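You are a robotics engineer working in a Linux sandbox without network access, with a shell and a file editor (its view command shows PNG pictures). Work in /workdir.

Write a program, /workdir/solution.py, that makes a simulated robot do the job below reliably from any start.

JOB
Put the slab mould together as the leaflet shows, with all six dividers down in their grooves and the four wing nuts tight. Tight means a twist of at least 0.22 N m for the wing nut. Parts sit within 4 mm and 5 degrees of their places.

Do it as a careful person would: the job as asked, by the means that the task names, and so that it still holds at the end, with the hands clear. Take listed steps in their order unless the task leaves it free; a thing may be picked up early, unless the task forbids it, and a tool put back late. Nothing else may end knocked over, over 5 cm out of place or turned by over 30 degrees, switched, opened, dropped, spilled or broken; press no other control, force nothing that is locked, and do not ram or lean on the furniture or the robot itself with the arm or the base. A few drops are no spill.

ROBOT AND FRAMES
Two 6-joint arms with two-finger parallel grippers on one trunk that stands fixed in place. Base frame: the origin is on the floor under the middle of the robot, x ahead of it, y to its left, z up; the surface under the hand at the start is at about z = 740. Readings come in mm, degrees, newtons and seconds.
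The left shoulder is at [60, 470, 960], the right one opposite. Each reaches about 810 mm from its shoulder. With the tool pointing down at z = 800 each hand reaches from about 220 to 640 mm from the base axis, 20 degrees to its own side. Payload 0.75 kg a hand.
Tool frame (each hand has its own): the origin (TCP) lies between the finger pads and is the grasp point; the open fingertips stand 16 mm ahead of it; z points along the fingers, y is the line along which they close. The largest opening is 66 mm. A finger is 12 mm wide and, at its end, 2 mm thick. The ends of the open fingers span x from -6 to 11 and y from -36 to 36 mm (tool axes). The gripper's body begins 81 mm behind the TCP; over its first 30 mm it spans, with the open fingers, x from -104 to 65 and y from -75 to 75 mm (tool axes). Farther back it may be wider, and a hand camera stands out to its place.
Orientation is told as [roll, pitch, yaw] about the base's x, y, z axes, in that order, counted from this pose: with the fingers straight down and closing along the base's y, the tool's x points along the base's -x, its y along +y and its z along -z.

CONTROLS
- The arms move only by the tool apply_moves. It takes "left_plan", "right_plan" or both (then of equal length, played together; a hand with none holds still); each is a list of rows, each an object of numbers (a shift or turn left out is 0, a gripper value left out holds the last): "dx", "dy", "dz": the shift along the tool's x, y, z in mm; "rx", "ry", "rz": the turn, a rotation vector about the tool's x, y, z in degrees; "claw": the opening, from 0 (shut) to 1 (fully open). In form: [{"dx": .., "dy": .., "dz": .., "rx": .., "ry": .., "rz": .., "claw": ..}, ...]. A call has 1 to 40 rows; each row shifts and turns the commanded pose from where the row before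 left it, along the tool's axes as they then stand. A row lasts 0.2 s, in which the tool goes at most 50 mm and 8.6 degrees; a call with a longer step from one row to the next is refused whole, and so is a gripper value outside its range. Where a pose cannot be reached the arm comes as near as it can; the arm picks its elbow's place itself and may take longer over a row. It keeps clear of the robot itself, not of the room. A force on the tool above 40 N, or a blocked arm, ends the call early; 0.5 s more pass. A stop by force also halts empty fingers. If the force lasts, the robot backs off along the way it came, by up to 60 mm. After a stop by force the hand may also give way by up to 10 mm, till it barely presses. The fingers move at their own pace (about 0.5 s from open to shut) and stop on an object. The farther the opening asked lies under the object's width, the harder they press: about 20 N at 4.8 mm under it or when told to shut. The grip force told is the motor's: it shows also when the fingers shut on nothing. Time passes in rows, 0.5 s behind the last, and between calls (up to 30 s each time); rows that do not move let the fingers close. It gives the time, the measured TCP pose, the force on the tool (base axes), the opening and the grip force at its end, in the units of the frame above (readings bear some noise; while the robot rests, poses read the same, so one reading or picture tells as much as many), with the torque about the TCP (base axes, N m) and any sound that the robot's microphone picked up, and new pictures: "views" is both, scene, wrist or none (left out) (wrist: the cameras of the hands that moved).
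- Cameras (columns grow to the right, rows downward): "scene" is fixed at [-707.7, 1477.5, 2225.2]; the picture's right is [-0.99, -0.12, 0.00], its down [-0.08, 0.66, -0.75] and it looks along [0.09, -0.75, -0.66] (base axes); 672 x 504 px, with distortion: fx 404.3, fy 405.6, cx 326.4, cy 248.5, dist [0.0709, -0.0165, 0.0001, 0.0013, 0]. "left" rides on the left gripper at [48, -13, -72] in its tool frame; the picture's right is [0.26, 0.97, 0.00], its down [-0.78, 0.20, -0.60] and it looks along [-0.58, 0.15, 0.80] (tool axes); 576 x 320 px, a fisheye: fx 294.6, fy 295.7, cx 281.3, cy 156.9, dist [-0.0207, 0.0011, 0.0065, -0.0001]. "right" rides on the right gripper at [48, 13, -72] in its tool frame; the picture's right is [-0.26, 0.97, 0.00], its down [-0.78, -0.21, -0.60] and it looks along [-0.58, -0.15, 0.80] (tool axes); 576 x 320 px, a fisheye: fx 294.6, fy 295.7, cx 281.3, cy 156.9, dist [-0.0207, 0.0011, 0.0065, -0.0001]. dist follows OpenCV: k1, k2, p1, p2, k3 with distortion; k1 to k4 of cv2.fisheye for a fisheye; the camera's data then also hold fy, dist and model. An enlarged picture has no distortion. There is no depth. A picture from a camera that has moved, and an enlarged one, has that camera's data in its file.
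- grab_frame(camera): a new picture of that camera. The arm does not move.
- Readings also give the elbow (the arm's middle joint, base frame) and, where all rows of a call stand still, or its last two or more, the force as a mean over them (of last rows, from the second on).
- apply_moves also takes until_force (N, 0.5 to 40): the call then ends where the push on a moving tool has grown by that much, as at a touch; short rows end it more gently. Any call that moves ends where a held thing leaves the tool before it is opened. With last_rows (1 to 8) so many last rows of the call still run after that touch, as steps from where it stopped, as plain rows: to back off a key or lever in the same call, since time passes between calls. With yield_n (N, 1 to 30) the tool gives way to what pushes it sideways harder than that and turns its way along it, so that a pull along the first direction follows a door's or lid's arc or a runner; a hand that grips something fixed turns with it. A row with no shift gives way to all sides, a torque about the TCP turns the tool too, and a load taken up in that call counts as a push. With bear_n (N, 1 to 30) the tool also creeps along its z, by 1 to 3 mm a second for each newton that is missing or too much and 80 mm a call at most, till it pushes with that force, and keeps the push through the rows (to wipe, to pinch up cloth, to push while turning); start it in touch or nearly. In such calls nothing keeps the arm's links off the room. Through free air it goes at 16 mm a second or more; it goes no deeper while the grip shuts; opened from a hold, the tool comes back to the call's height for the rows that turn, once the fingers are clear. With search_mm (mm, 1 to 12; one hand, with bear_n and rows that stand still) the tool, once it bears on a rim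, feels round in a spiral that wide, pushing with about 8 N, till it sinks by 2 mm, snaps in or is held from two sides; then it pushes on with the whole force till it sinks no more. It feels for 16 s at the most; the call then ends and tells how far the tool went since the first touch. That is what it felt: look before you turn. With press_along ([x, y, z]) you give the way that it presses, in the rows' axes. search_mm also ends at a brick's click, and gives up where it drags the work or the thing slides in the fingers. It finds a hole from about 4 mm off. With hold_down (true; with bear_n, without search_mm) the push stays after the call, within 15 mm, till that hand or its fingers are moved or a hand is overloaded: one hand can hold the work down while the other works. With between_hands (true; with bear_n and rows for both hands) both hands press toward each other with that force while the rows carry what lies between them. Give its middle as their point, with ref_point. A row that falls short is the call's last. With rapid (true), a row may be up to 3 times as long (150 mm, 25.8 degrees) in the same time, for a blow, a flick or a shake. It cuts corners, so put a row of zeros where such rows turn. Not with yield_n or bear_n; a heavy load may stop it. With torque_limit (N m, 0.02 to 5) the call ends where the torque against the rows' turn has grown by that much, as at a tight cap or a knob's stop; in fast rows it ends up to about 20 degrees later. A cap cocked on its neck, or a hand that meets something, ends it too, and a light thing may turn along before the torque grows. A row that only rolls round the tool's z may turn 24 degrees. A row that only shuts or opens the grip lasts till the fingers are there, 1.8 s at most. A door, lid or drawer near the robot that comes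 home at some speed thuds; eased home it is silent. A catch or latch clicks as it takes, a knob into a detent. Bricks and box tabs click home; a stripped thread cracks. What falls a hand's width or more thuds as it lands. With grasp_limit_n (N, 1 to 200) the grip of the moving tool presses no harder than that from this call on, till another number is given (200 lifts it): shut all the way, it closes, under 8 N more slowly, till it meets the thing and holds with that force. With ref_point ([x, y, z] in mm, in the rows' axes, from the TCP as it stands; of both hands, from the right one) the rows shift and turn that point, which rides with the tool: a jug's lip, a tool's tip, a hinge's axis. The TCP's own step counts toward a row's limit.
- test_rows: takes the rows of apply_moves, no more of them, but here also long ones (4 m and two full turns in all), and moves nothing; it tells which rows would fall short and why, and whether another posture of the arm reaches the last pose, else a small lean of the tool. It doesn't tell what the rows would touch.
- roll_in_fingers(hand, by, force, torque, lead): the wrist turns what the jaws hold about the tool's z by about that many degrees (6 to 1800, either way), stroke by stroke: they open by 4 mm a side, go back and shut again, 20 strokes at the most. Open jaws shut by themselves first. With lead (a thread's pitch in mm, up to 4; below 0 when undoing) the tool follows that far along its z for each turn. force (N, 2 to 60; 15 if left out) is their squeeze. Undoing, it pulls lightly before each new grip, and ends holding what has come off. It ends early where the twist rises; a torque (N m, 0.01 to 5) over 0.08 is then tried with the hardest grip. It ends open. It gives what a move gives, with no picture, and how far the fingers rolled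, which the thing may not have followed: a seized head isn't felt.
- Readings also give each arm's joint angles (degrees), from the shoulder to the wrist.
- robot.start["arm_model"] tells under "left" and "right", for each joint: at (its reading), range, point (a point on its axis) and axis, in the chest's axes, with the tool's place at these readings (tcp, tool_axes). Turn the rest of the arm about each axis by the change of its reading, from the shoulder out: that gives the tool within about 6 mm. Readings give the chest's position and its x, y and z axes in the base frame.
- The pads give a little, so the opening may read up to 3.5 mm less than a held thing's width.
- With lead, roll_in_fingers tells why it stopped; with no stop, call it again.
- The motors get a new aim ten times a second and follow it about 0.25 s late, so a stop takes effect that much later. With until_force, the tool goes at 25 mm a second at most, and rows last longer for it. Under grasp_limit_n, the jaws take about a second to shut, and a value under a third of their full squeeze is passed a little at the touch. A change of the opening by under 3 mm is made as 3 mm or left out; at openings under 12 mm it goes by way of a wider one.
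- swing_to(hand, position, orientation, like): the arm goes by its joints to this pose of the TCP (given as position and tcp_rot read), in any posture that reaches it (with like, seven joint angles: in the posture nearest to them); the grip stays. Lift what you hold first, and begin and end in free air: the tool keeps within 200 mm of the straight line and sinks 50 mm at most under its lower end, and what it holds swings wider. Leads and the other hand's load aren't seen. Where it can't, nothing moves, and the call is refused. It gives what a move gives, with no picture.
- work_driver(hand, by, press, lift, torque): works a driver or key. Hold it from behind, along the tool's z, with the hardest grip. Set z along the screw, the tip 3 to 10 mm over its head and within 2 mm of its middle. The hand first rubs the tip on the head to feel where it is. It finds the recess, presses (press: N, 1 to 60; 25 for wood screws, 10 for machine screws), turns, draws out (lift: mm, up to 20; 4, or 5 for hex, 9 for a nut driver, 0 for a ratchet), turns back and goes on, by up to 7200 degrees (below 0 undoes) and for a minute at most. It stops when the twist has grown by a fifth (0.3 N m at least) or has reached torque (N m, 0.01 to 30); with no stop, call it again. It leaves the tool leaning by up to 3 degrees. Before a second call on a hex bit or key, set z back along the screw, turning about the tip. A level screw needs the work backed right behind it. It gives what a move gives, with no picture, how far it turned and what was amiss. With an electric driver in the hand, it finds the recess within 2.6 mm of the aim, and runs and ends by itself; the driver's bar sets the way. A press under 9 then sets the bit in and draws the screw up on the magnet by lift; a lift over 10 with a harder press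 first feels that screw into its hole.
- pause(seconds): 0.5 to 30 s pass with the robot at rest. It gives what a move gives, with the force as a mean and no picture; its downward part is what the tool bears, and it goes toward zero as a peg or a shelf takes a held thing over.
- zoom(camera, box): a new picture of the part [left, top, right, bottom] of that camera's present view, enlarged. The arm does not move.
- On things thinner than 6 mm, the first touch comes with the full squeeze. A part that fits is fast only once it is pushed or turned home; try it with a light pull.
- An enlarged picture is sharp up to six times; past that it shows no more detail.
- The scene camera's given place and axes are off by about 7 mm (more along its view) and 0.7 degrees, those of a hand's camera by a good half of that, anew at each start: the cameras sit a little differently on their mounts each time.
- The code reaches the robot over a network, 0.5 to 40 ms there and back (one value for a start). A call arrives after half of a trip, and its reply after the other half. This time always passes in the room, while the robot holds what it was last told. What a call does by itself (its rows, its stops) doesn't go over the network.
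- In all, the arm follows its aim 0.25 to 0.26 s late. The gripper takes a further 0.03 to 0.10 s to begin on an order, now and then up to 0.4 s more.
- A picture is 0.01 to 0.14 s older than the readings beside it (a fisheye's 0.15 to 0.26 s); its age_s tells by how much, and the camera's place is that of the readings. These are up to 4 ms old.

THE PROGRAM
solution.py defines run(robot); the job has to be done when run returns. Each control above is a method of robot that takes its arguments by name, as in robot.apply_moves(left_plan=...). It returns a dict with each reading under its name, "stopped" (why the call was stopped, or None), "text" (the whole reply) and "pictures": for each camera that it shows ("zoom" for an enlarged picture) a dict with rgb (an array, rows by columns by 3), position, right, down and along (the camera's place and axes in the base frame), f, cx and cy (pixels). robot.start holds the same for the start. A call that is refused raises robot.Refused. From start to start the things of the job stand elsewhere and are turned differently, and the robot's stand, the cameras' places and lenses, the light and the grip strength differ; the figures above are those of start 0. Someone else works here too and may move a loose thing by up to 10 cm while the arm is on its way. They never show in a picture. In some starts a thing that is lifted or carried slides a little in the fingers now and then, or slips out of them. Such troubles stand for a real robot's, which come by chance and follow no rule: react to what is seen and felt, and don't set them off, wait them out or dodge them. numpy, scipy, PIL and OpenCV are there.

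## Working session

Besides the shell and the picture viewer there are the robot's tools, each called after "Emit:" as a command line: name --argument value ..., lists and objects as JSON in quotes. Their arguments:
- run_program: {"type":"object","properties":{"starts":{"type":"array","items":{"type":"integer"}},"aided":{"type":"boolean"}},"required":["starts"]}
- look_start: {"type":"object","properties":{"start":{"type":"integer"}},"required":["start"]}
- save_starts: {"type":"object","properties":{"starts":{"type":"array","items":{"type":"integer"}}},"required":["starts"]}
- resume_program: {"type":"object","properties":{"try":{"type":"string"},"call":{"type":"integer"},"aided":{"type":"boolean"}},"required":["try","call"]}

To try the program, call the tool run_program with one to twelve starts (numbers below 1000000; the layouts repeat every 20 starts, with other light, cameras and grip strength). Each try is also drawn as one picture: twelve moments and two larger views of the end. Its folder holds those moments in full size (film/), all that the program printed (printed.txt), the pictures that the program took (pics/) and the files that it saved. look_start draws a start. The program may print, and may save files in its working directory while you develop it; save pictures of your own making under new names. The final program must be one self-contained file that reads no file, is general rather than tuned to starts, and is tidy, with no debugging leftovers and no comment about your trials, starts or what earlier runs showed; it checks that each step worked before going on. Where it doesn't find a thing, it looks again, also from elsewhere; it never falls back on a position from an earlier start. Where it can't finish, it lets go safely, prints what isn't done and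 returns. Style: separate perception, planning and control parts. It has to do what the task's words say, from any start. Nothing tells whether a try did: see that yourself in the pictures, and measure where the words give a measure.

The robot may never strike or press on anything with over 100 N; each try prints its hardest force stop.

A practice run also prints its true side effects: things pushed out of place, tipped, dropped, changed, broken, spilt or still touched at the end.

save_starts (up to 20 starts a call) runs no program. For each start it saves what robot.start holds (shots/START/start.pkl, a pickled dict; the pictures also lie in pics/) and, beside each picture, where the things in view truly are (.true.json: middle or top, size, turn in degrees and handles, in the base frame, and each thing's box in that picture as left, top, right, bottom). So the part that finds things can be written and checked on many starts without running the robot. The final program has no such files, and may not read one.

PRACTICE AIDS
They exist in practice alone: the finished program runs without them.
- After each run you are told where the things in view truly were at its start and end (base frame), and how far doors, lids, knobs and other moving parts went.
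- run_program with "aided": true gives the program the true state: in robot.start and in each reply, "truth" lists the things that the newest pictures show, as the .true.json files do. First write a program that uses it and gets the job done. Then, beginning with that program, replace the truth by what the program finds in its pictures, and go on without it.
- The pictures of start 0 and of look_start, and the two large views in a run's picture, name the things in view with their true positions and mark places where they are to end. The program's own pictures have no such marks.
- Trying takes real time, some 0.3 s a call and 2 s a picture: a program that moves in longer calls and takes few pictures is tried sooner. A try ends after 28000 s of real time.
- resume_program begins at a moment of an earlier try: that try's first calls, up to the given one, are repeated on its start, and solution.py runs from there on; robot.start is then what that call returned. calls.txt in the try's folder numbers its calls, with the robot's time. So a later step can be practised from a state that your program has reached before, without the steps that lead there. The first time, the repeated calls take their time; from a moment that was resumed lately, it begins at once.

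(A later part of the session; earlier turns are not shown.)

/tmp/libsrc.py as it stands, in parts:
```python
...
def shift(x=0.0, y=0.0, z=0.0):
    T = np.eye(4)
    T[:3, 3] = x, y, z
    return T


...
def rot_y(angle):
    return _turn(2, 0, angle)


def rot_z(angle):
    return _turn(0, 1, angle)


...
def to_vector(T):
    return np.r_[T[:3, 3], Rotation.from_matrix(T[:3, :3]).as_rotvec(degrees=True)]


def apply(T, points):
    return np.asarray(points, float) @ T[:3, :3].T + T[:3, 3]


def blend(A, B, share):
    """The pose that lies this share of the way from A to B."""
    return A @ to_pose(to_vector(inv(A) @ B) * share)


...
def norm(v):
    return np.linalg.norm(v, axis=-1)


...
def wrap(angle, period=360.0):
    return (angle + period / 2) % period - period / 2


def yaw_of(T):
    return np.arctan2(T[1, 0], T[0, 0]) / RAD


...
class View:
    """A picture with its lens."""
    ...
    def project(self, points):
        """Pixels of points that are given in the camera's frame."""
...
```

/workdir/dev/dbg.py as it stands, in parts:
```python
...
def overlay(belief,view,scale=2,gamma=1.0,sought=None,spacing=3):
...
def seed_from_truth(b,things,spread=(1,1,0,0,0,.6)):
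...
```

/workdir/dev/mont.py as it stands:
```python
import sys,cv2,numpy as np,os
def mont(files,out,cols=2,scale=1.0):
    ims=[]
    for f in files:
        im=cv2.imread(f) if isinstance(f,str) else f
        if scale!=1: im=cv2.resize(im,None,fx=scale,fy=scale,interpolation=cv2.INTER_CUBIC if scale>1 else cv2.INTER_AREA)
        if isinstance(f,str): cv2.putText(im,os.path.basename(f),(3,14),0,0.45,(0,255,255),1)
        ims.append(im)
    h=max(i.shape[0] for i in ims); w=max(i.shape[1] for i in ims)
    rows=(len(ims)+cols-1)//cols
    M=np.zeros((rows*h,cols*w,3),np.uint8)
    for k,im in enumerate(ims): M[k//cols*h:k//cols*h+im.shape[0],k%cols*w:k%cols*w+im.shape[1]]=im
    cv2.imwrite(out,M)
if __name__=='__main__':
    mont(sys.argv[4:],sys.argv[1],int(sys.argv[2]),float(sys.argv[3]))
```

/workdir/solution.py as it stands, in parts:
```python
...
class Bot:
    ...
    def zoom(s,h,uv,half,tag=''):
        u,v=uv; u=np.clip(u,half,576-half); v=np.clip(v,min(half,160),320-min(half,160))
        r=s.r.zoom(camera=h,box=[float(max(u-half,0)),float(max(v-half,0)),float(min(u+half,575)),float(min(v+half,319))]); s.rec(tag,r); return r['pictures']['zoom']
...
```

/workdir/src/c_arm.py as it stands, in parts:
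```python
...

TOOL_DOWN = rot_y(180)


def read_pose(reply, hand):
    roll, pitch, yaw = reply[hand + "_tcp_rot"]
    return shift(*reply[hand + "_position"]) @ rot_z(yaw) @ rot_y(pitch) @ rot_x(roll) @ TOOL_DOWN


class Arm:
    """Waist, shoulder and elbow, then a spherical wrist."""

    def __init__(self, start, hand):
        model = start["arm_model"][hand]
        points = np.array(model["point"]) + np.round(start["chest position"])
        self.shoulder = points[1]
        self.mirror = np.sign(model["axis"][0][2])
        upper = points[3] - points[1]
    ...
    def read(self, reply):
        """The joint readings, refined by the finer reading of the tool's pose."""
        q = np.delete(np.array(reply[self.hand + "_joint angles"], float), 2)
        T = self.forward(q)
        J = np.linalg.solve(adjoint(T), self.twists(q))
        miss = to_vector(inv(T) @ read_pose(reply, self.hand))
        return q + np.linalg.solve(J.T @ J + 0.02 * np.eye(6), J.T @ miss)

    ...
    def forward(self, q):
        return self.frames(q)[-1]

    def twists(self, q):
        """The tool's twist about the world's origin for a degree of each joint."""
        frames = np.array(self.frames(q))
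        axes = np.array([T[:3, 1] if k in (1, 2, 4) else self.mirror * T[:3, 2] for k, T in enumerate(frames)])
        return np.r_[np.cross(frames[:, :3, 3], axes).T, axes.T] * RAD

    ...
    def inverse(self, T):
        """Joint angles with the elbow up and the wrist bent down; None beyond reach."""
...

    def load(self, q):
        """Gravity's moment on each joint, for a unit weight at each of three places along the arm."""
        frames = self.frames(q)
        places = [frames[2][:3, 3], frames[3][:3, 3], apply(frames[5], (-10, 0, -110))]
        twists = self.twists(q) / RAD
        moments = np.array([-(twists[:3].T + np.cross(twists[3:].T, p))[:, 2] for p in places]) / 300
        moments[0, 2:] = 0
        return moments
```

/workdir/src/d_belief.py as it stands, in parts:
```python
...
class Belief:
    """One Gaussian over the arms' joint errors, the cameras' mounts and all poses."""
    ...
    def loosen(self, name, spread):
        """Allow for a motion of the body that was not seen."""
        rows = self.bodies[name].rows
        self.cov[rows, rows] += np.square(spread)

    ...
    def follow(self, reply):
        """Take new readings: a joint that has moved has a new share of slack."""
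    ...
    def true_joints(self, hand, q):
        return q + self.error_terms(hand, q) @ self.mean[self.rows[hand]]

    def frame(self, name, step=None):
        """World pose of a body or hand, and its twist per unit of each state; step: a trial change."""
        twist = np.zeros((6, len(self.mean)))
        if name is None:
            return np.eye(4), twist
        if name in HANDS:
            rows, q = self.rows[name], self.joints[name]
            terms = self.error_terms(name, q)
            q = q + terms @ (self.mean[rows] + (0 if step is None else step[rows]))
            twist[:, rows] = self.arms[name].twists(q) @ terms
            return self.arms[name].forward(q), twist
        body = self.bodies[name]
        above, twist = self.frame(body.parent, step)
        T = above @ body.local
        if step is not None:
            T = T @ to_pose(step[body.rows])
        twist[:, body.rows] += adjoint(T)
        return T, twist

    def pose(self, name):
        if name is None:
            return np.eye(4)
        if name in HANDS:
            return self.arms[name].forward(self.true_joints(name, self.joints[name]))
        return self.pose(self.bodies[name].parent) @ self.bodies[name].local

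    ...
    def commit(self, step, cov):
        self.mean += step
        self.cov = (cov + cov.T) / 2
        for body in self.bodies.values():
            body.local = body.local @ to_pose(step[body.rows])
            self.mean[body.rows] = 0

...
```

```bash
cd /workdir; cat > src/m_drive.py <<'E'
# ----------------------------------------------------------------------------
# Control: moving the hands in the believed world
# ----------------------------------------------------------------------------

PLAY = np.array([0.22, 0.5, 0.42, 0.15, 0.1, 0.25])
COMPLIANCE = np.array([1 / 43, 1 / 265, 1 / 227, 1 / 10.4, 1 / 37, 1 / 10.4]) / RAD
ROW_KEYS = ("dx", "dy", "dz", "rx", "ry", "rz")


class Driver:
    """Keeps each arm's aim ahead of its goal by the droop and friction that the readings show."""

    def __init__(self, robot, belief):
        self.robot, self.belief, self.reply = robot, belief, robot.start
        self.goal = {hand: belief.joints[hand].copy() for hand in HANDS}
        self.lead = {hand: np.zeros(6) for hand in HANDS}
        self.drag = {hand: np.zeros(6) for hand in HANDS}
        self.aim = {hand: read_pose(robot.start, hand) for hand in HANDS}

    def note(self, reply):
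        self.reply = reply
        self.belief.follow(reply)
        return reply

    def anchor(self, hand):
        """Give the arm an absolute aim, so that the one kept here is the robot's own."""
        position, turn = self.reply[hand + "_position"], self.reply[hand + "_tcp_rot"]
        self.aim[hand] = read_pose(self.reply, hand)
        q = self.belief.joints[hand]
        self.note(self.robot.swing_to(hand=hand, position=list(position), orientation=list(turn),
                                      like=list(self.reply[hand + "_joint angles"])))
        self.goal[hand], self.lead[hand] = self.belief.joints[hand].copy(), q - self.belief.joints[hand]

    def intended(self, hand):
        """Where the hand would be if nothing held it back."""
        return self.belief.arms[hand].forward(self.belief.true_joints(hand, self.goal[hand]))

    def line(self, hand, *poses):
        """Readings along straight lines from the intended pose through these poses."""
        path, start = [self.goal[hand]], self.intended(hand)
        for end in poses:
            step = to_vector(inv(start) @ end)
            count = int(max(norm(step[:3]) / 12, norm(step[3:]) / 4)) + 1
            for k in range(1, count + 1):
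                q = self.belief.readings_for(hand, blend(start, end, k / count))
                if q is None:
                    raise Trouble(f"the {hand} hand can't reach far enough")
                q[5] = path[-1][5] + wrap(q[5] - path[-1][5])
                path.append(q)
            start = end
        return np.array(path)

    def timing(self, paths, speed, turn):
        """The readings wanted in each row, easing in and out."""
        spans = {}
        for hand, path in paths.items():
            poses = [self.belief.arms[hand].forward(q) for q in path]
            steps = np.array([to_vector(inv(A) @ B) for A, B in zip(poses, poses[1:])])
            spans[hand] = np.r_[0, np.cumsum(np.maximum(norm(steps[:, :3]) / speed, norm(steps[:, 3:]) / turn) + 1e-9)]
        longest = max(span[-1] for span in spans.values())
        count = int(np.ceil(longest + min(longest, 1.4)))
        pace = np.minimum(np.minimum(np.arange(1, count + 1) * 0.6, np.arange(count, 0, -1) * 0.45), 1)
        share = np.cumsum(pace) / pace.sum()
        return {hand: np.array([np.interp(share * spans[hand][-1], spans[hand], joint) for joint in path.T]).T
                for hand, path in paths.items()}

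    def move(self, paths, speed=36.0, turn=7.0, **how):
        return self.play(self.timing(paths, speed, turn), **how)

    def play(self, goals, claws=None, rest=2, touching=False, push=None, **options):
        """Send one row for each goal. push: hand -> force that it is to exert through these rows."""
        claws = claws or {}
        count = max([len(rows) for rows in goals.values()] + [0]) + rest
        plans, rapid = {}, False
        for hand in {*goals, *claws}:
            arm, rows = self.belief.arms[hand], []
            for q in goals.get(hand, []):
                drag = np.clip(self.drag[hand] + (q - self.goal[hand]) / 0.04, -1, 1)
                self.lead[hand] = self.lead[hand] + PLAY * (drag - self.drag[hand])
                self.goal[hand], self.drag[hand] = q, drag
                T = arm.forward(q + self.lead[hand] + arm.yielding(q, (push or {}).get(hand)))
                step = to_vector(inv(self.aim[hand]) @ T)
                rapid |= norm(step[:3]) > 49.5 or norm(step[3:]) > 8.5
                rows.append(dict(zip(ROW_KEYS, map(float, step))))
                self.aim[hand] = T
            rows += [{"dx": 0.0} for _ in range(count - len(rows))]
            if hand in claws:
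                rows[0]["claw"] = float(np.clip(claws[hand] / MAX_GAP, 0, 1))
            plans[hand + "_plan"] = rows
        if rapid:
            options["rapid"] = True
        for first in range(0, count, 40):
            reply = self.note(self.robot.apply_moves(**{key: rows[first:first + 40] for key, rows in plans.items()},
                                                     **options))
            if reply["stopped"] or "out of reach" in reply["text"]:
                for hand in goals:
                    self.aim[hand], self.goal[hand] = read_pose(reply, hand), self.belief.joints[hand].copy()
                    self.lead[hand], self.drag[hand] = np.zeros(6), np.zeros(6)
                return False
        if not touching:
            for hand in goals:
                self.lead[hand] = self.lead[hand] + self.goal[hand] - self.belief.joints[hand]
                self.goal[hand] = self.belief.joints[hand].copy()
        return True

    def go(self, hand, *poses, claw=None, **how):
        return self.move({hand: self.line(hand, *poses)}, claws=None if claw is None else {hand: claw}, **how)

    def grip(self, hand, opening, rest=4):
        self.play({}, {hand: opening}, rest)
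        return self.belief.gap[hand]
E
python3 - <<'E'
s=open('/workdir/src/c_arm.py').read()
s=s.replace('''    def load(self, q):''','''    def yielding(self, q, force):
        """How far the joints give way when the tool exerts this force."""
        if force is None:
            return np.zeros(6)
        wrench = np.r_[force, np.cross(self.forward(q)[:3, 3], force)]
        return COMPLIANCE * (wrench @ self.twists(q)) / RAD / 1000

    def load(self, q):''')
s=s.replace('TOOL_DOWN = rot_y(180)\n','TOOL_DOWN = rot_y(180)\nCOMPLIANCE = 1 / (np.array([43.0, 265.0, 227.0, 10.4, 37.0, 10.4]) * RAD)\n')
s=s.replace('''class Arm:''','''def tool_pose(point, heading, lean=0.0):
    """The tool with its camera looking along a heading, the fingers leaning that way by lean."""
    return shift(*point) @ rot_z(heading) @ rot_y(-lean) @ TOOL_DOWN


class Arm:''')
open('/workdir/src/c_arm.py','w').write(s)
s=open('/workdir/src/m_drive.py').read()
s=s.replace("COMPLIANCE = np.array([1 / 43, 1 / 265, 1 / 227, 1 / 10.4, 1 / 37, 1 / 10.4]) / RAD\n","")
s=s.replace('class Driver:','class Trouble(Exception):\n    """A step that did not work."""\n\n\nclass Driver:')
open('/workdir/src/m_drive.py','w').write(s)
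s=open('/workdir/src/d_belief.py').read()
s=s.replace('''    def frame(self, name''','''    def readings_for(self, hand, T):
        """What the joints read when the tool truly has this pose; None beyond reach."""
        true = q = self.arms[hand].inverse(T)
        if true is not None:
            q = 2 * true - self.true_joints(hand, true)
        return q

    def frame(self, name''')
open('/workdir/src/d_belief.py','w').write(s)
E
cat > dev/harness.py <<'E'

# ---- DEV HARNESS ----
import pickle, time, traceback
np.set_printoptions(suppress=True,precision=2,linewidth=200)
class Rec:
    def __init__(s,robot):
        s._r=robot; s.start=robot.start; s.Refused=robot.Refused; s.log=[('start',{},s.pack(robot.start))]; s.n=0
    def pack(s,rep):
        rep=dict(rep); rep['pictures']={k:{**p,'rgb':cv2.imencode('.png',np.ascontiguousarray(p['rgb']))[1]} for k,p in rep.get('pictures',{}).items()}
        return rep
    def __getattr__(s,name):
        def f(**kw):
            try: rep=getattr(s._r,name)(**kw)
            except s._r.Refused as e:
                print('REFUSED',name,e); s.log.append((name,kw,str(e))); raise
            s.n+=1; s.log.append((name,kw,s.pack(rep)))
            ex=[x for x in rep['text'].split('\n') if not x.startswith(('left_','right_','time_s','chest','pictures','truth')) and 'joints allow' not in x]
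            if (ex or rep.get('stopped')) and name not in('zoom','grab_frame'): print(f'  #{s.n} {name}:',rep.get('stopped'),ex)
            return rep
        return f
    def save(s): pickle.dump(s.log,open('log.pkl','wb'))
_run=run
def run(robot):
    global REC
    REC=Rec(robot)
    try: _run(REC)
    except Exception: print(traceback.format_exc())
    finally: REC.save()
E
cat > dev/build.py <<'E'
import sys,glob
src='\n\n'.join(open(f).read().strip('\n')+'\n' for f in sorted(glob.glob('/workdir/src/*.py')))
if sys.argv[1:]!=['final']:
    src+='\n\n'+open('/workdir/dev/dbg.py').read()+''.join(open(f).read() for f in sys.argv[1:])+open('/workdir/dev/harness.py').read()
compile(src,'solution.py','exec')
open('/workdir/solution.py','w').write(src); print(len(src.split('\n')),'lines')
E
cat > dev/x0.py <<'E'
def boot(robot,anchor=True):
    global B,D
    B=Belief(robot.start); D=Driver(robot,B)
    seed_from_truth(B,robot.start['truth'])
    for h in HANDS:
        v=View(robot.start['pictures'][h],h); Fit(B,[v],[h+' finger+',h+' finger-']).commit()
        Fit(B,[v],tries=200).commit()
    if anchor:
        for h in HANDS: D.anchor(h); print('anchor lead',D.lead[h],D.reply['time_s'])
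    return B,D
def look(h,zooms=(),sought=None,tag=''):
    views=[View(D.robot.grab_frame(camera=h)['pictures'][h],h)]
    f=Fit(B,views,sought); f.commit(); out=[round(f.surprise)]
    for P,r in zooms:
        p=apply(inv(B.pose(h+' camera')),P); c=views[0].project(p); half=np.clip(r*295/norm(p),48,159)
        c=np.clip(c,half,np.array([575,319])-half)
        views.append(View(D.robot.zoom(camera=h,box=[float(x) for x in (*(c-half),*(c+half))])['pictures']['zoom'],h))
    if zooms: f=Fit(B,views[1:],sought); f.commit(); out.append(round(f.surprise))
    for i,v in enumerate(views): cv2.imwrite(f'o{REC.n:04d}_{i}.jpg',overlay(B,v,1.5 if i==0 else 1))
    print(f'look#{REC.n}',tag,h,out,{str(k):(n,round(m,2)) for k,(n,m) in f.seen.items() if 'finger' not in k and n>15})
    return f
def err(h,T): return np.r_[(B.pose(h)-T)[:3,3],T[:3,:3]@to_vector(inv(T)@B.pose(h))[3:]]
def travel(h,T,**kw):
    q=B.readings_for(h,T); assert q is not None and (q>B.arms[h].low+1).all() and (q<B.arms[h].high-1).all(),(h,T,q)
    return D.move({h:np.linspace(D.goal[h],q,30)},**kw)
def settle(h,T,n=3,tol=.7):
    for i in range(n):
        e=err(h,T); print('   settle',e)
        if norm(e[:3])<tol: return
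        D.go(h,T,rest=1)
    print('   settle',err(h,T))
def say(h,tag=''):
    l=D.reply; print(tag,h,'t',l['time_s'],'p',B.pose(h)[:3,3],'goal-read',D.goal[h]-B.joints[h],'F',l.get(h+'_mean force',l[h+'_ft_force']),'T',l[h+'_wrist_torque'],'gap',l[h+'_finger_gap'],l[h+'_grasp_force'])
def studs():
    P=apply(B.pose('base'),[(u,v,STUD_TOP) for u,v in STUDS]); near=P[np.argsort(P[:,0])[:2]]; near=near[np.argsort(-near[:,1])]
    return dict(zip(HANDS,near))
E
cat > dev/x1.py <<'E'
def run(robot):
    boot(robot)
    for h,sg in (('left',1),('right',-1)):
        for p,hd,ln in (((330,300*sg,930),20*sg,-10),((350,200*sg,920),-60*sg,0),((380,170*sg,900),-20*sg,5)):
            T=tool_pose(p,hd,ln); travel(h,T); print('travel',err(h,T)); look(h)
    S=studs(); G={}
    for h,sg in (('left',1),('right',-1)):
        G[h]=tool_pose(S[h]+(0,0,-22),-30*sg,10)@shift(-3,0,0)
        T=shift(z=55)@G[h]; travel(h,T,claws={h:40}); settle(h,T); look(h,[(S[h],40)])
    S=studs()
    for h,sg in (('left',1),('right',-1)):
        G[h]=tool_pose(S[h]+(0,0,-22),-30*sg,10)@shift(-3,0,0)
        D.go(h,G[h]); settle(h,G[h]); look(h)
    D.play({},{h:0 for h in HANDS},5); [say(h) for h in HANDS]
    look('left')
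    print('base',B.pose('base')[:3,3],yaw_of(B.pose('base')))
    for k in range(3):
        D.move({h:D.line(h,shift(x=-25)@D.intended(h)) for h in HANDS},speed=8,touching=True); [say(h) for h in HANDS]
    D.play({},{h:40 for h in HANDS},4); [say(h) for h in HANDS]
    D.move({h:D.line(h,shift(z=70)@D.intended(h)) for h in HANDS})
    b=B.bodies['base']; b.local=shift(x=-70)@b.local; B.loosen('base',(5,5,0,0,0,2))
    look('left'); look('right'); print('base',B.pose('base')[:3,3],yaw_of(B.pose('base')))
    # stiffness: press fingertips on the table side of the base
    h='left'; c=B.pose('base')[:3,3]+(0,60,16+TIP_Z)
    T=tool_pose(c+(0,0,10),0,0); travel('right',tool_pose((300,-330,950),0,0)); travel(h,shift(z=80)@T,claws={h:0}); D.go(h,T); settle(h,T)
    T0=D.intended(h)
    for z in (-6,-9,-12,-15,-20,-25): D.go(h,shift(z=z)@T0,touching=True); say(h,f'z{z}')
    g=D.goal[h].copy()
    for j in range(6):
        for a in (1,-1,0):
            q=g.copy(); q[j]+=a*(0.7,0.5,0.7,2,1.5,4)[j]; D.move({h:np.array([D.goal[h],q])},touching=True,rest=3); say(h,f'j{j} {a}')
    D.go(h,shift(z=60)@T0)
E
python3 dev/build.py dev/x0.py dev/x1.py
```

```text
1063 lines
```

Emit:
run_program --starts '[0]' --aided true

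```text
start 0: the program ran to its end; ended at 93 s after 74 calls; force stops 0; side effects: none; picture: runs/009_start0/film.png
truly, at the start (base frame, mm): slab mould base middle [455.0, 31.0, 780.0], turned -86.0 degrees; mould side middle [412.0, 411.0, 775.0], turned 3.0 degrees; mould end middle [471.0, 318.0, 775.0], turned 3.0 degrees; long divider middle [379.0, -191.0, 775.0], turned 5.0 degrees; mould side middle [414.0, 361.0, 775.0], turned 3.0 degrees; mould end middle [474.0, 274.0, 775.0], turned 3.0 degrees; long divider middle [382.0, -230.0, 775.0], turned 5.0 degrees; short divider middle [385.0, -270.0, 775.0], turned 5.0 degrees; short divider middle [389.0, -310.0, 775.0], turned 5.0 degrees; short divider middle [392.0, -350.0, 775.0], turned 5.0 degrees; short divider middle [396.0, -390.0, 775.0], turned 5.0 degrees; wing nut middle [348.0, 314.0, 762.0], turned 3.0 degrees; wing nut middle [351.0, 267.0, 762.0], turned 3.0 degrees; wing nut middle [292.0, 311.0, 762.0], turned 3.0 degrees; wing nut middle [273.0, 242.0, 758.0], turned -9.0 degrees; divider holder middle [387.0, -290.0, 752.0], turned -85.0 degrees
truly, at the end (base frame, mm): slab mould base middle [388.0, 31.0, 780.0], turned -86.0 degrees; mould side middle [412.0, 411.0, 775.0], turned 3.0 degrees; mould end middle [471.0, 318.0, 775.0], turned 3.0 degrees; long divider middle [379.0, -191.0, 775.0], turned 5.0 degrees; mould side middle [414.0, 361.0, 775.0], turned 3.0 degrees; mould end middle [474.0, 274.0, 775.0], turned 3.0 degrees; long divider middle [382.0, -230.0, 775.0], turned 5.0 degrees; short divider middle [385.0, -270.0, 775.0], turned 5.0 degrees; short divider middle [389.0, -310.0, 775.0], turned 5.0 degrees; short divider middle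 [392.0, -350.0, 775.0], turned 5.0 degrees; short divider middle [396.0, -390.0, 775.0], turned 5.0 degrees; wing nut middle [348.0, 314.0, 762.0], turned 3.0 degrees; wing nut middle [351.0, 267.0, 762.0], turned 3.0 degrees; wing nut middle [292.0, 311.0, 762.0], turned 3.0 degrees; wing nut middle [273.0, 242.0, 758.0], turned -9.0 degrees; divider holder middle [387.0, -290.0, 752.0], turned -85.0 degrees
8.5 p [389.42  90.81 773.73] goal-read [-0.5   2.19 -0.33 -0.27 -0.87  0.49] F [-11.0, 10.73, 23.64] T [0.05, 0.2, -0.08] gap 0.0 15.9
j0 0 left t 69.8 p [389.52  90.82 773.73] goal-read [ 0.18  2.22 -0.38 -0.19 -0.78  0.43] F [-7.98, 9.95, 24.71] T [0.16, 0.43, 0.06] gap 0.0 15.7
j1 1 left t 71.2 p [389.52  90.72 773.83] goal-read [ 0.17  2.72 -0.36 -0.19 -0.8   0.42] F [-10.29, 13.7, 27.11] T [0.04, 0.31, 0.04] gap 0.0 15.3
j1 -1 left t 72.5 p [389.32  90.83 773.83] goal-read [ 0.16  1.75 -0.43 -0.19 -0.76  0.41] F [-4.72, 6.19, 14.25] T [0.17, 0.24, 0.0] gap 0.0 15.7
j1 0 left t 73.8 p [390.56  89.47 773.73] goal-read [ 0.13  2.22 -0.4  -0.1  -0.27  0.43] F [-5.14, 6.52, 21.24] T [0.17, 0.36, -0.01] gap 0.0 15.4
j2 1 left t 75.2 p [390.46  89.48 773.73] goal-read [ 0.1   2.27  0.2  -0.01 -0.15  0.34] F [-1.72, 3.69, 22.75] T [0.18, 0.28, -0.08] gap 0.0 16.0
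j2 -1 left t 76.5 p [390.71  89.22 773.68] goal-read [ 0.08  1.84 -0.33  0.06 -1.23  0.3 ] F [-12.26, 15.98, 21.4] T [0.04, 0.2, -0.15] gap 0.0 15.9
j2 0 left t 77.8 p [390.54  89.37 773.71] goal-read [ 0.04  2.16 -0.28  0.16 -0.41  0.19] F [-3.42, 5.43, 22.34] T [0.19, 0.42, -0.12] gap 0.0 16.0
j3 1 left t 79.2 p [390.89  89.43 773.64] goal-read [ 0.57  2.13 -0.25  0.64 -0.4   0.36] F [-2.05, 7.05, 21.05] T [0.24, 0.22, -0.15] gap 0.0 15.6
j3 -1 left t 80.7 p [390.5  88.7 774. ] goal-read [-0.46  2.21 -0.31 -0.5  -0.27  0.34] F [-6.96, 5.58, 20.54] T [0.06, 0.37, 0.1] gap 0.0 15.8
j3 0 left t 82.1 p [390.81  88.85 773.9 ] goal-read [-0.01  2.13 -0.18  0.24 -0.4   0.29] F [-5.29, 7.93, 19.98] T [0.01, 0.13, -0.12] gap 0.0 16.0
j4 1 left t 83.4 p [390.79  88.91 773.87] goal-read [-0.01  1.9   0.3   0.23  0.44  0.32] F [-0.77, 2.13, 16.1] T [-0.01, 0.16, -0.05] gap 0.0 16.0
j4 -1 left t 84.7 p [391.01  88.73 773.79] goal-read [ 0.03  1.96  0.15  0.15 -2.27  0.39] F [-8.66, 10.93, 27.21] T [0.34, 0.49, -0.09] gap 0.0 16.2
j4 0 left t 86.1 p [390.92  88.83 773.8 ] goal-read [ 0.05  2.03  0.02  0.07 -0.63  0.46] F [-7.09, 9.01, 22.37] T [0.02, 0.24, -0.02] gap 0.0 15.6
j5 1 left t 87.6 p [391.01  89.13 773.6 ] goal-read [ 0.04  2.01  0.    0.19 -0.64  0.29] F [-3.96, 6.4, 21.88] T [0.06, 0.32, -0.16] gap 0.0 15.7
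j5 -1 left t 89.4 p [391.15  87.74 773.81] goal-read [ 0.    1.99  0.08  0.03 -0.45 -0.47] F [-5.46, 6.51, 20.14] T [-0.04, 0.22, 0.11] gap 0.0 15.5
j5 0 left t 90.9 p [391.34  88.04 773.7 ] goal-read [ 0.03  1.94  0.15  0.07 -0.56  0.24] F [-2.12, 4.03, 21.24] T [0.17, 0.36, -0.15] gap 0.0 15.7
```

```bash
cd /workdir; head -75 runs/009_start0/printed.txt | cut -c1-250; ls runs/009_start0/*.jpg; python3 dev/mont.py /tmp/m.png 3 0.7 $(ls runs/009_start0/*.jpg | tail -9)
```

```text
anchor lead [ 0.02 -0.49 -0.02  0.06 -0.01  0.03] 1.6
anchor lead [ 0.02 -0.34  0.01 -0.04 -0.02 -0.08] 2.4
travel [-2.95 -0.34 -2.41  0.21  0.62 -0.28]
look#4  left [22] {'end 1': (85, 0.6), 'end 0': (28, 0.82), 'wall holder': (41, 0.93), 'side 3': (205, 0.75), 'side 2': (219, 0.77), 'base': (72, 0.82)}
travel [ 0.22  1.76 -3.12  0.18  0.07  0.26]
look#6  left [12] {'end 1': (81, 0.6), 'end 0': (97, 0.53), 'wall holder': (79, 0.96), 'side 3': (42, 0.98), 'side 2': (91, 0.76), 'base': (152, 0.84), 'divider holder': (22, 1.0)}
travel [ 1.07 -0.11  1.4  -0.35 -0.2  -0.18]
look#8  left [7] {'end 1': (83, 0.78), 'end 0': (71, 0.69), 'wall holder': (46, 0.76), 'side 3': (85, 0.93), 'side 2': (106, 0.94), 'base': (128, 0.77)}
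travel [-1.6  -1.09 -2.73 -0.22  0.58  0.22]
look#10  right [63] {'long 0': (59, 0.69), 'short 4': (114, 0.61), 'short 5': (119, 0.83), 'base': (78, 0.85), 'long 1': (57, 0.63), 'divider holder': (51, 1.0), 'short 2': (75, 0.77), 'short 3': (113, 0.73)}
travel [-1.8  -0.88 -2.56 -0.35  0.33 -0.31]
look#12  right [28] {'end 0': (22, 1.0), 'long 0': (100, 0.69), 'wall holder': (36, 0.97), 'short 4': (37, 0.76), 'short 5': (28, 0.82), 'base': (234, 0.79), 'long 1': (47, 0.85), 'divider holder': (59, 0.98), 'short 2': (65, 0.72), 'short 3': (54, 0
travel [ 1.9   0.05 -0.13 -0.17 -0.1   0.09]
look#14  right [10] {'long 0': (77, 0.69), 'short 4': (67, 1.0), 'short 5': (51, 1.0), 'base': (190, 0.67), 'long 1': (68, 0.63), 'divider holder': (43, 0.93), 'short 2': (77, 0.68), 'short 3': (90, 0.81)}
   settle [-0.43  2.47 -1.93  0.36  0.23  0.3 ]
   settle [ 0.62 -0.83  0.49  0.02  0.08 -0.14]
   settle [-0.48 -0.12  0.01 -0.04 -0.   -0.14]
look#19  left [7, 9] {'base': (200, 0.79)}
   settle [-3.1  -1.76  0.62 -0.18  0.36 -0.01]
   settle [ 0.75 -0.05 -0.55  0.37 -0.52  0.31]
   settle [-0.25  0.03  0.15  0.07  0.3  -0.56]
look#24  right [9, 4] {'divider holder': (141, 0.67), 'base': (254, 0.89)}
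   settle [ 0.83 -1.42  2.64 -0.09 -0.2  -0.02]
   settle [-0.79 -0.42 -1.31 -0.07  0.13  0.06]
   settle [-0.72  0.49 -1.34  0.23  0.05 -0.2 ]
   settle [ 0.65 -1.72  0.49 -0.13  0.04  0.04]
look#29  left [2] {'end 1': (31, 0.97), 'end 0': (47, 0.87), 'wall holder': (65, 0.98), 'base': (189, 0.89)}
   settle [ 2.42  0.65  0.62 -0.3  -0.22  0.19]
   settle [-0.64  0.45 -1.18 -0.03  0.51 -0.42]
   settle [ 0.42 -0.73 -1.32 -0.08 -0.25  0.26]
   settle [-0.79 -0.42 -0.57 -0.05  0.11  0.12]
look#34  right [4] {'long 0': (114, 0.79), 'base': (260, 0.82), 'long 1': (47, 0.85), 'divider holder': (54, 0.91)}
 left t 39.7 p [353.32 162.   799.41] goal-read [ 0.14  0.13  0.11  0.06 -0.38 -0.08] F [-0.16, 0.5, -0.57] T [-0.03, -0.02, -0.07] gap 5.6 20.2
 right t 39.7 p [ 371.98 -112.54  797.18] goal-read [ 0.01  0.05  0.07  0.07 -0.04 -0.13] F [0.33, -0.37, -0.56] T [-0.05, 0.05, 0.05] gap 5.9 19.7
look#36  left [15] {'end 1': (55, 0.96), 'end 0': (58, 0.86), 'wall holder': (69, 0.99), 'side 2': (19, 0.89), 'base': (213, 0.81)}
base [455.44  31.78 740.  ] -85.86134379456854
 left t 41.9 p [333.07 162.06 798.77] goal-read [ 0.52 -0.12  0.21  0.56  0.14 -0.57] F [5.75, -3.78, 0.1] T [-0.01, -0.02, -0.06] gap 5.6 20.4
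 right t 41.9 p [ 350.68 -114.5   797.12] goal-read [ 0.33 -0.07  0.04  0.38  0.08 -0.08] F [5.85, 5.83, -0.13] T [-0.02, -0.02, 0.04] gap 5.9 19.7
 left t 43.8 p [307.66 162.93 798.09] goal-read [ 0.54 -0.16  0.09  0.57 -0.   -0.49] F [4.94, -3.62, 0.22] T [0.0, -0.01, -0.04] gap 5.6 20.0
 right t 43.8 p [ 326.51 -115.65  797.98] goal-read [ 0.55  0.07 -0.05 -0.09 -0.08  0.42] F [5.78, 5.05, 0.02] T [-0.08, -0.03, 0.06] gap 5.9 19.8
 left t 45.7 p [284.52 163.56 797.92] goal-read [ 0.92 -0.21  0.14  0.28  0.02  0.09] F [5.15, -2.81, -0.02] T [0.0, -0.04, -0.05] gap 5.6 20.0
 right t 45.7 p [ 304.46 -116.25  797.85] goal-read [ 0.81 -0.17  0.33  0.08 -0.43  0.2 ] F [5.27, 3.82, 0.0] T [0.0, -0.03, 0.03] gap 5.9 20.3
 left t 47.3 p [280.06 160.67 797.93] goal-read [ 0.16 -0.17  0.07  0.16  0.08  0.03] F [2.84, -3.15, -2.93] T [-0.01, -0.03, -0.06] gap 39.7 0.1
 right t 47.3 p [ 300.61 -112.48  799.8 ] goal-read [0.14 0.21 0.05 0.03 0.11 0.25] F [3.07, 4.48, -2.4] T [-0.12, -0.02, 0.09] gap 39.7 0.1
look#42  left [5] {'end 1': (42, 0.81), 'end 0': (31, 0.68), 'wall holder': (55, 0.84), 'side 3': (33, 0.88), 'side 2': (82, 0.96), 'base': (153, 0.84)}
look#43  right [34] {'long 0': (92, 0.77), 'base': (227, 0.75), 'long 1': (109, 0.72), 'divider holder': (48, 0.94), 'short 2': (82, 0.99), 'short 3': (34, 0.97)}
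base [388.67  31.53 740.  ] -85.91055065321714
   settle [ 0.69 -1.32 -0.06 -0.12 -0.05 -0.09]
   settle [ 0.06  0.49 -1.08  0.19 -0.06  0.01]
   settle [-0.45  1.09 -1.78  0.29  0.03  0.01]
   settle [-1.51  0.45 -0.54  0.12  0.53 -0.01]
z-6 left t 60.1 p [389.03  90.77 778.89] goal-read [ 0.03  0.61 -0.32  0.12  0.63  0.04] F [0.32, -0.83, 1.23] T [-0.06, -0.01, 0.03] gap 0.0 15.8
z-9 left t 61.2 p [389.16  90.59 776.4 ] goal-read [ 0.05  0.67 -0.33  0.05  0.65  0.09] F [0.68, -1.04, 1.98] T [0.05, 0.05, 0.04] gap 0.0 15.6
z-12 left t 62.4 p [389.07  90.92 773.9 ] goal-read [ 0.04  0.82 -0.51  0.14  0.74  0.01] F [0.94, -0.86, 4.21] T [0.03, 0.07, 0.02] gap 0.0 16.0
z-15 left t 63.5 p [389.19  90.91 773.92] goal-read [ 0.13  1.11 -0.4  -0.11  0.28  0.24] F [-3.34, 3.36, 8.26] T [0.05, 0.01, 0.04] gap 0.0 16.2
z-20 left t 64.7 p [389.29  90.91 773.82] goal-read [ 0.14  1.65 -0.37 -0.11 -0.29  0.25] F [-5.61, 6.34, 15.9] T [0.1, 0.18, 0.03] gap 0.0 15.6
z-25 left t 65.8 p [389.39  90.81 773.82] goal-read [ 0.14  2.2  -0.33 -0.1  -0.89  0.24] F [-10.39, 11.72, 22.67] T [0.02, 0.15, -0.02] gap 0.0 15.8
j0 1 left t 67.2 p [389.38  90.73 773.8 ] goal-read [ 0.75  2.23 -0.39  0.15 -0.78  0.21] F [-5.7, 9.58, 23.75] T [0.18, 0.44, -0.01] gap 0.0 16.4
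j0 -1 left t 68.5 p [389.42  90.81 773.73] goal-read [-0.5   2.19 -0.33 -0.27 -0.87  0.49] F [-11.0, 10.73, 23.64] T [0.05, 0.2, -0.08] gap 0.0 15.9
j0 0 left t 69.8 p [389.52  90.82 773.73] goal-read [ 0.18  2.22 -0.38 -0.19 -0.78  0.43] F [-7.98, 9.95, 24.71] T [0.16, 0.43, 0.06] gap 0.0 15.7
j1 1 left t 71.2 p [389.52  90.72 773.83] goal-read [ 0.17  2.72 -0.36 -0.19 -0.8   0.42] F [-10.29, 13.7, 27.11] T [0.04, 0.31, 0.04] gap 0.0 15.3
j1 -1 left t 72.5 p [389.32  90.83 773.83] goal-read [ 0.16  1.75 -0.43 -0.19 -0.76  0.41] F [-4.72, 6.19, 14.25] T [0.17, 0.24, 0.0] gap 0.0 15.7
j1 0 left t 73.8 p [390.56  89.47 773.73] goal-read [ 0.13  2.22 -0.4  -0.1  -0.27  0.43] F [-5.14, 6.52, 21.24] T [0.17, 0.36, -0.01] gap 0.0 15.4
j2 1 left t 75.2 p [390.46  89.48 773.73] goal-read [ 0.1   2.27  0.2  -0.01 -0.15  0.34] F [-1.72, 3.69, 22.75] T [0.18, 0.28, -0.08] gap 0.0 16.0
j2 -1 left t 76.5 p [390.71  89.22 773.68] goal-read [ 0.08  1.84 -0.33  0.06 -1.23  0.3 ] F [-12.26, 15.98, 21.4] T [0.04, 0.2, -0.15] gap 0.0 15.9
j2 0 left t 77.8 p [390.54  89.37 773.71] goal-read [ 0.04  2.16 -0.28  0.16 -0.41  0.19] F [-3.42, 5.43, 22.34] T [0.19, 0.42, -0.12] gap 0.0 16.0
j3 1 left t 79.2 p [390.89  89.43 773.64] goal-read [ 0.57  2.13 -0.25  0.64 -0.4   0.36] F [-2.05, 7.05, 21.05] T [0.24, 0.22, -0.15] gap 0.0 15.6
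j3 -1 left t 80.7 p [390.5  88.7 774. ] goal-read [-0.46  2.21 -0.31 -0.5  -0.27  0.34] F [-6.96, 5.58, 20.54] T [0.06, 0.37, 0.1] gap 0.0 15.8
j3 0 left t 82.1 p [390.81  88.85 773.9 ] goal-read [-0.01  2.13 -0.18  0.24 -0.4   0.29] F [-5.29, 7.93, 19.98] T [0.01, 0.13, -0.12] gap 0.0 16.0
j4 1 left t 83.4 p [390.79  88.91 773.87] goal-read [-0.01  1.9   0.3   0.23  0.44  0.32] F [-0.77, 2.13, 16.1] T [-0.01, 0.16, -0.05] gap 0.0 16.0
j4 -1 left t 84.7 p [391.01  88.73 773.79] goal-read [ 0.03  1.96  0.15  0.15 -2.27  0.39] F [-8.66, 10.93, 27.21] T [0.34, 0.49, -0.09] gap 0.0 16.2
j4 0 left t 86.1 p [390.92  88.83 773.8 ] goal-read [ 0.05  2.03  0.02  0.07 -0.63  0.46] F [-7.09, 9.01, 22.37] T [0.02, 0.24, -0.02] gap 0.0 15.6
j5 1 left t 87.6 p [391.01  89.13 773.6 ] goal-read [ 0.04  2.01  0.    0.19 -0.64  0.29] F [-3.96, 6.4, 21.88] T [0.06, 0.32, -0.16] gap 0.0 15.7
j5 -1 left t 89.4 p [391.15  87.74 773.81] goal-read [ 0.    1.99  0.08  0.03 -0.45 -0.47] F [-5.46, 6.51, 20.14] T [-0.04, 0.22, 0.11] gap 0.0 15.5
j5 0 left t 90.9 p [391.34  88.04 773.7 ] goal-read [ 0.03  1.94  0.15  0.07 -0.56  0.24] F [-2.12, 4.03, 21.24] T [0.17, 0.36, -0.15] gap 0.0 15.7
runs/009_start0/o0004_0.jpg
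runs/009_start0/o0006_0.jpg
runs/009_start0/o0008_0.jpg
runs/009_start0/o0010_0.jpg
runs/009_start0/o0012_0.jpg
runs/009_start0/o0014_0.jpg
runs/009_start0/o0019_0.jpg
runs/009_start0/o0019_1.jpg
runs/009_start0/o0024_0.jpg
runs/009_start0/o0024_1.jpg
runs/009_start0/o0029_0.jpg
runs/009_start0/o0034_0.jpg
runs/009_start0/o0036_0.jpg
runs/009_start0/o0042_0.jpg
runs/009_start0/o0043_0.jpg
```

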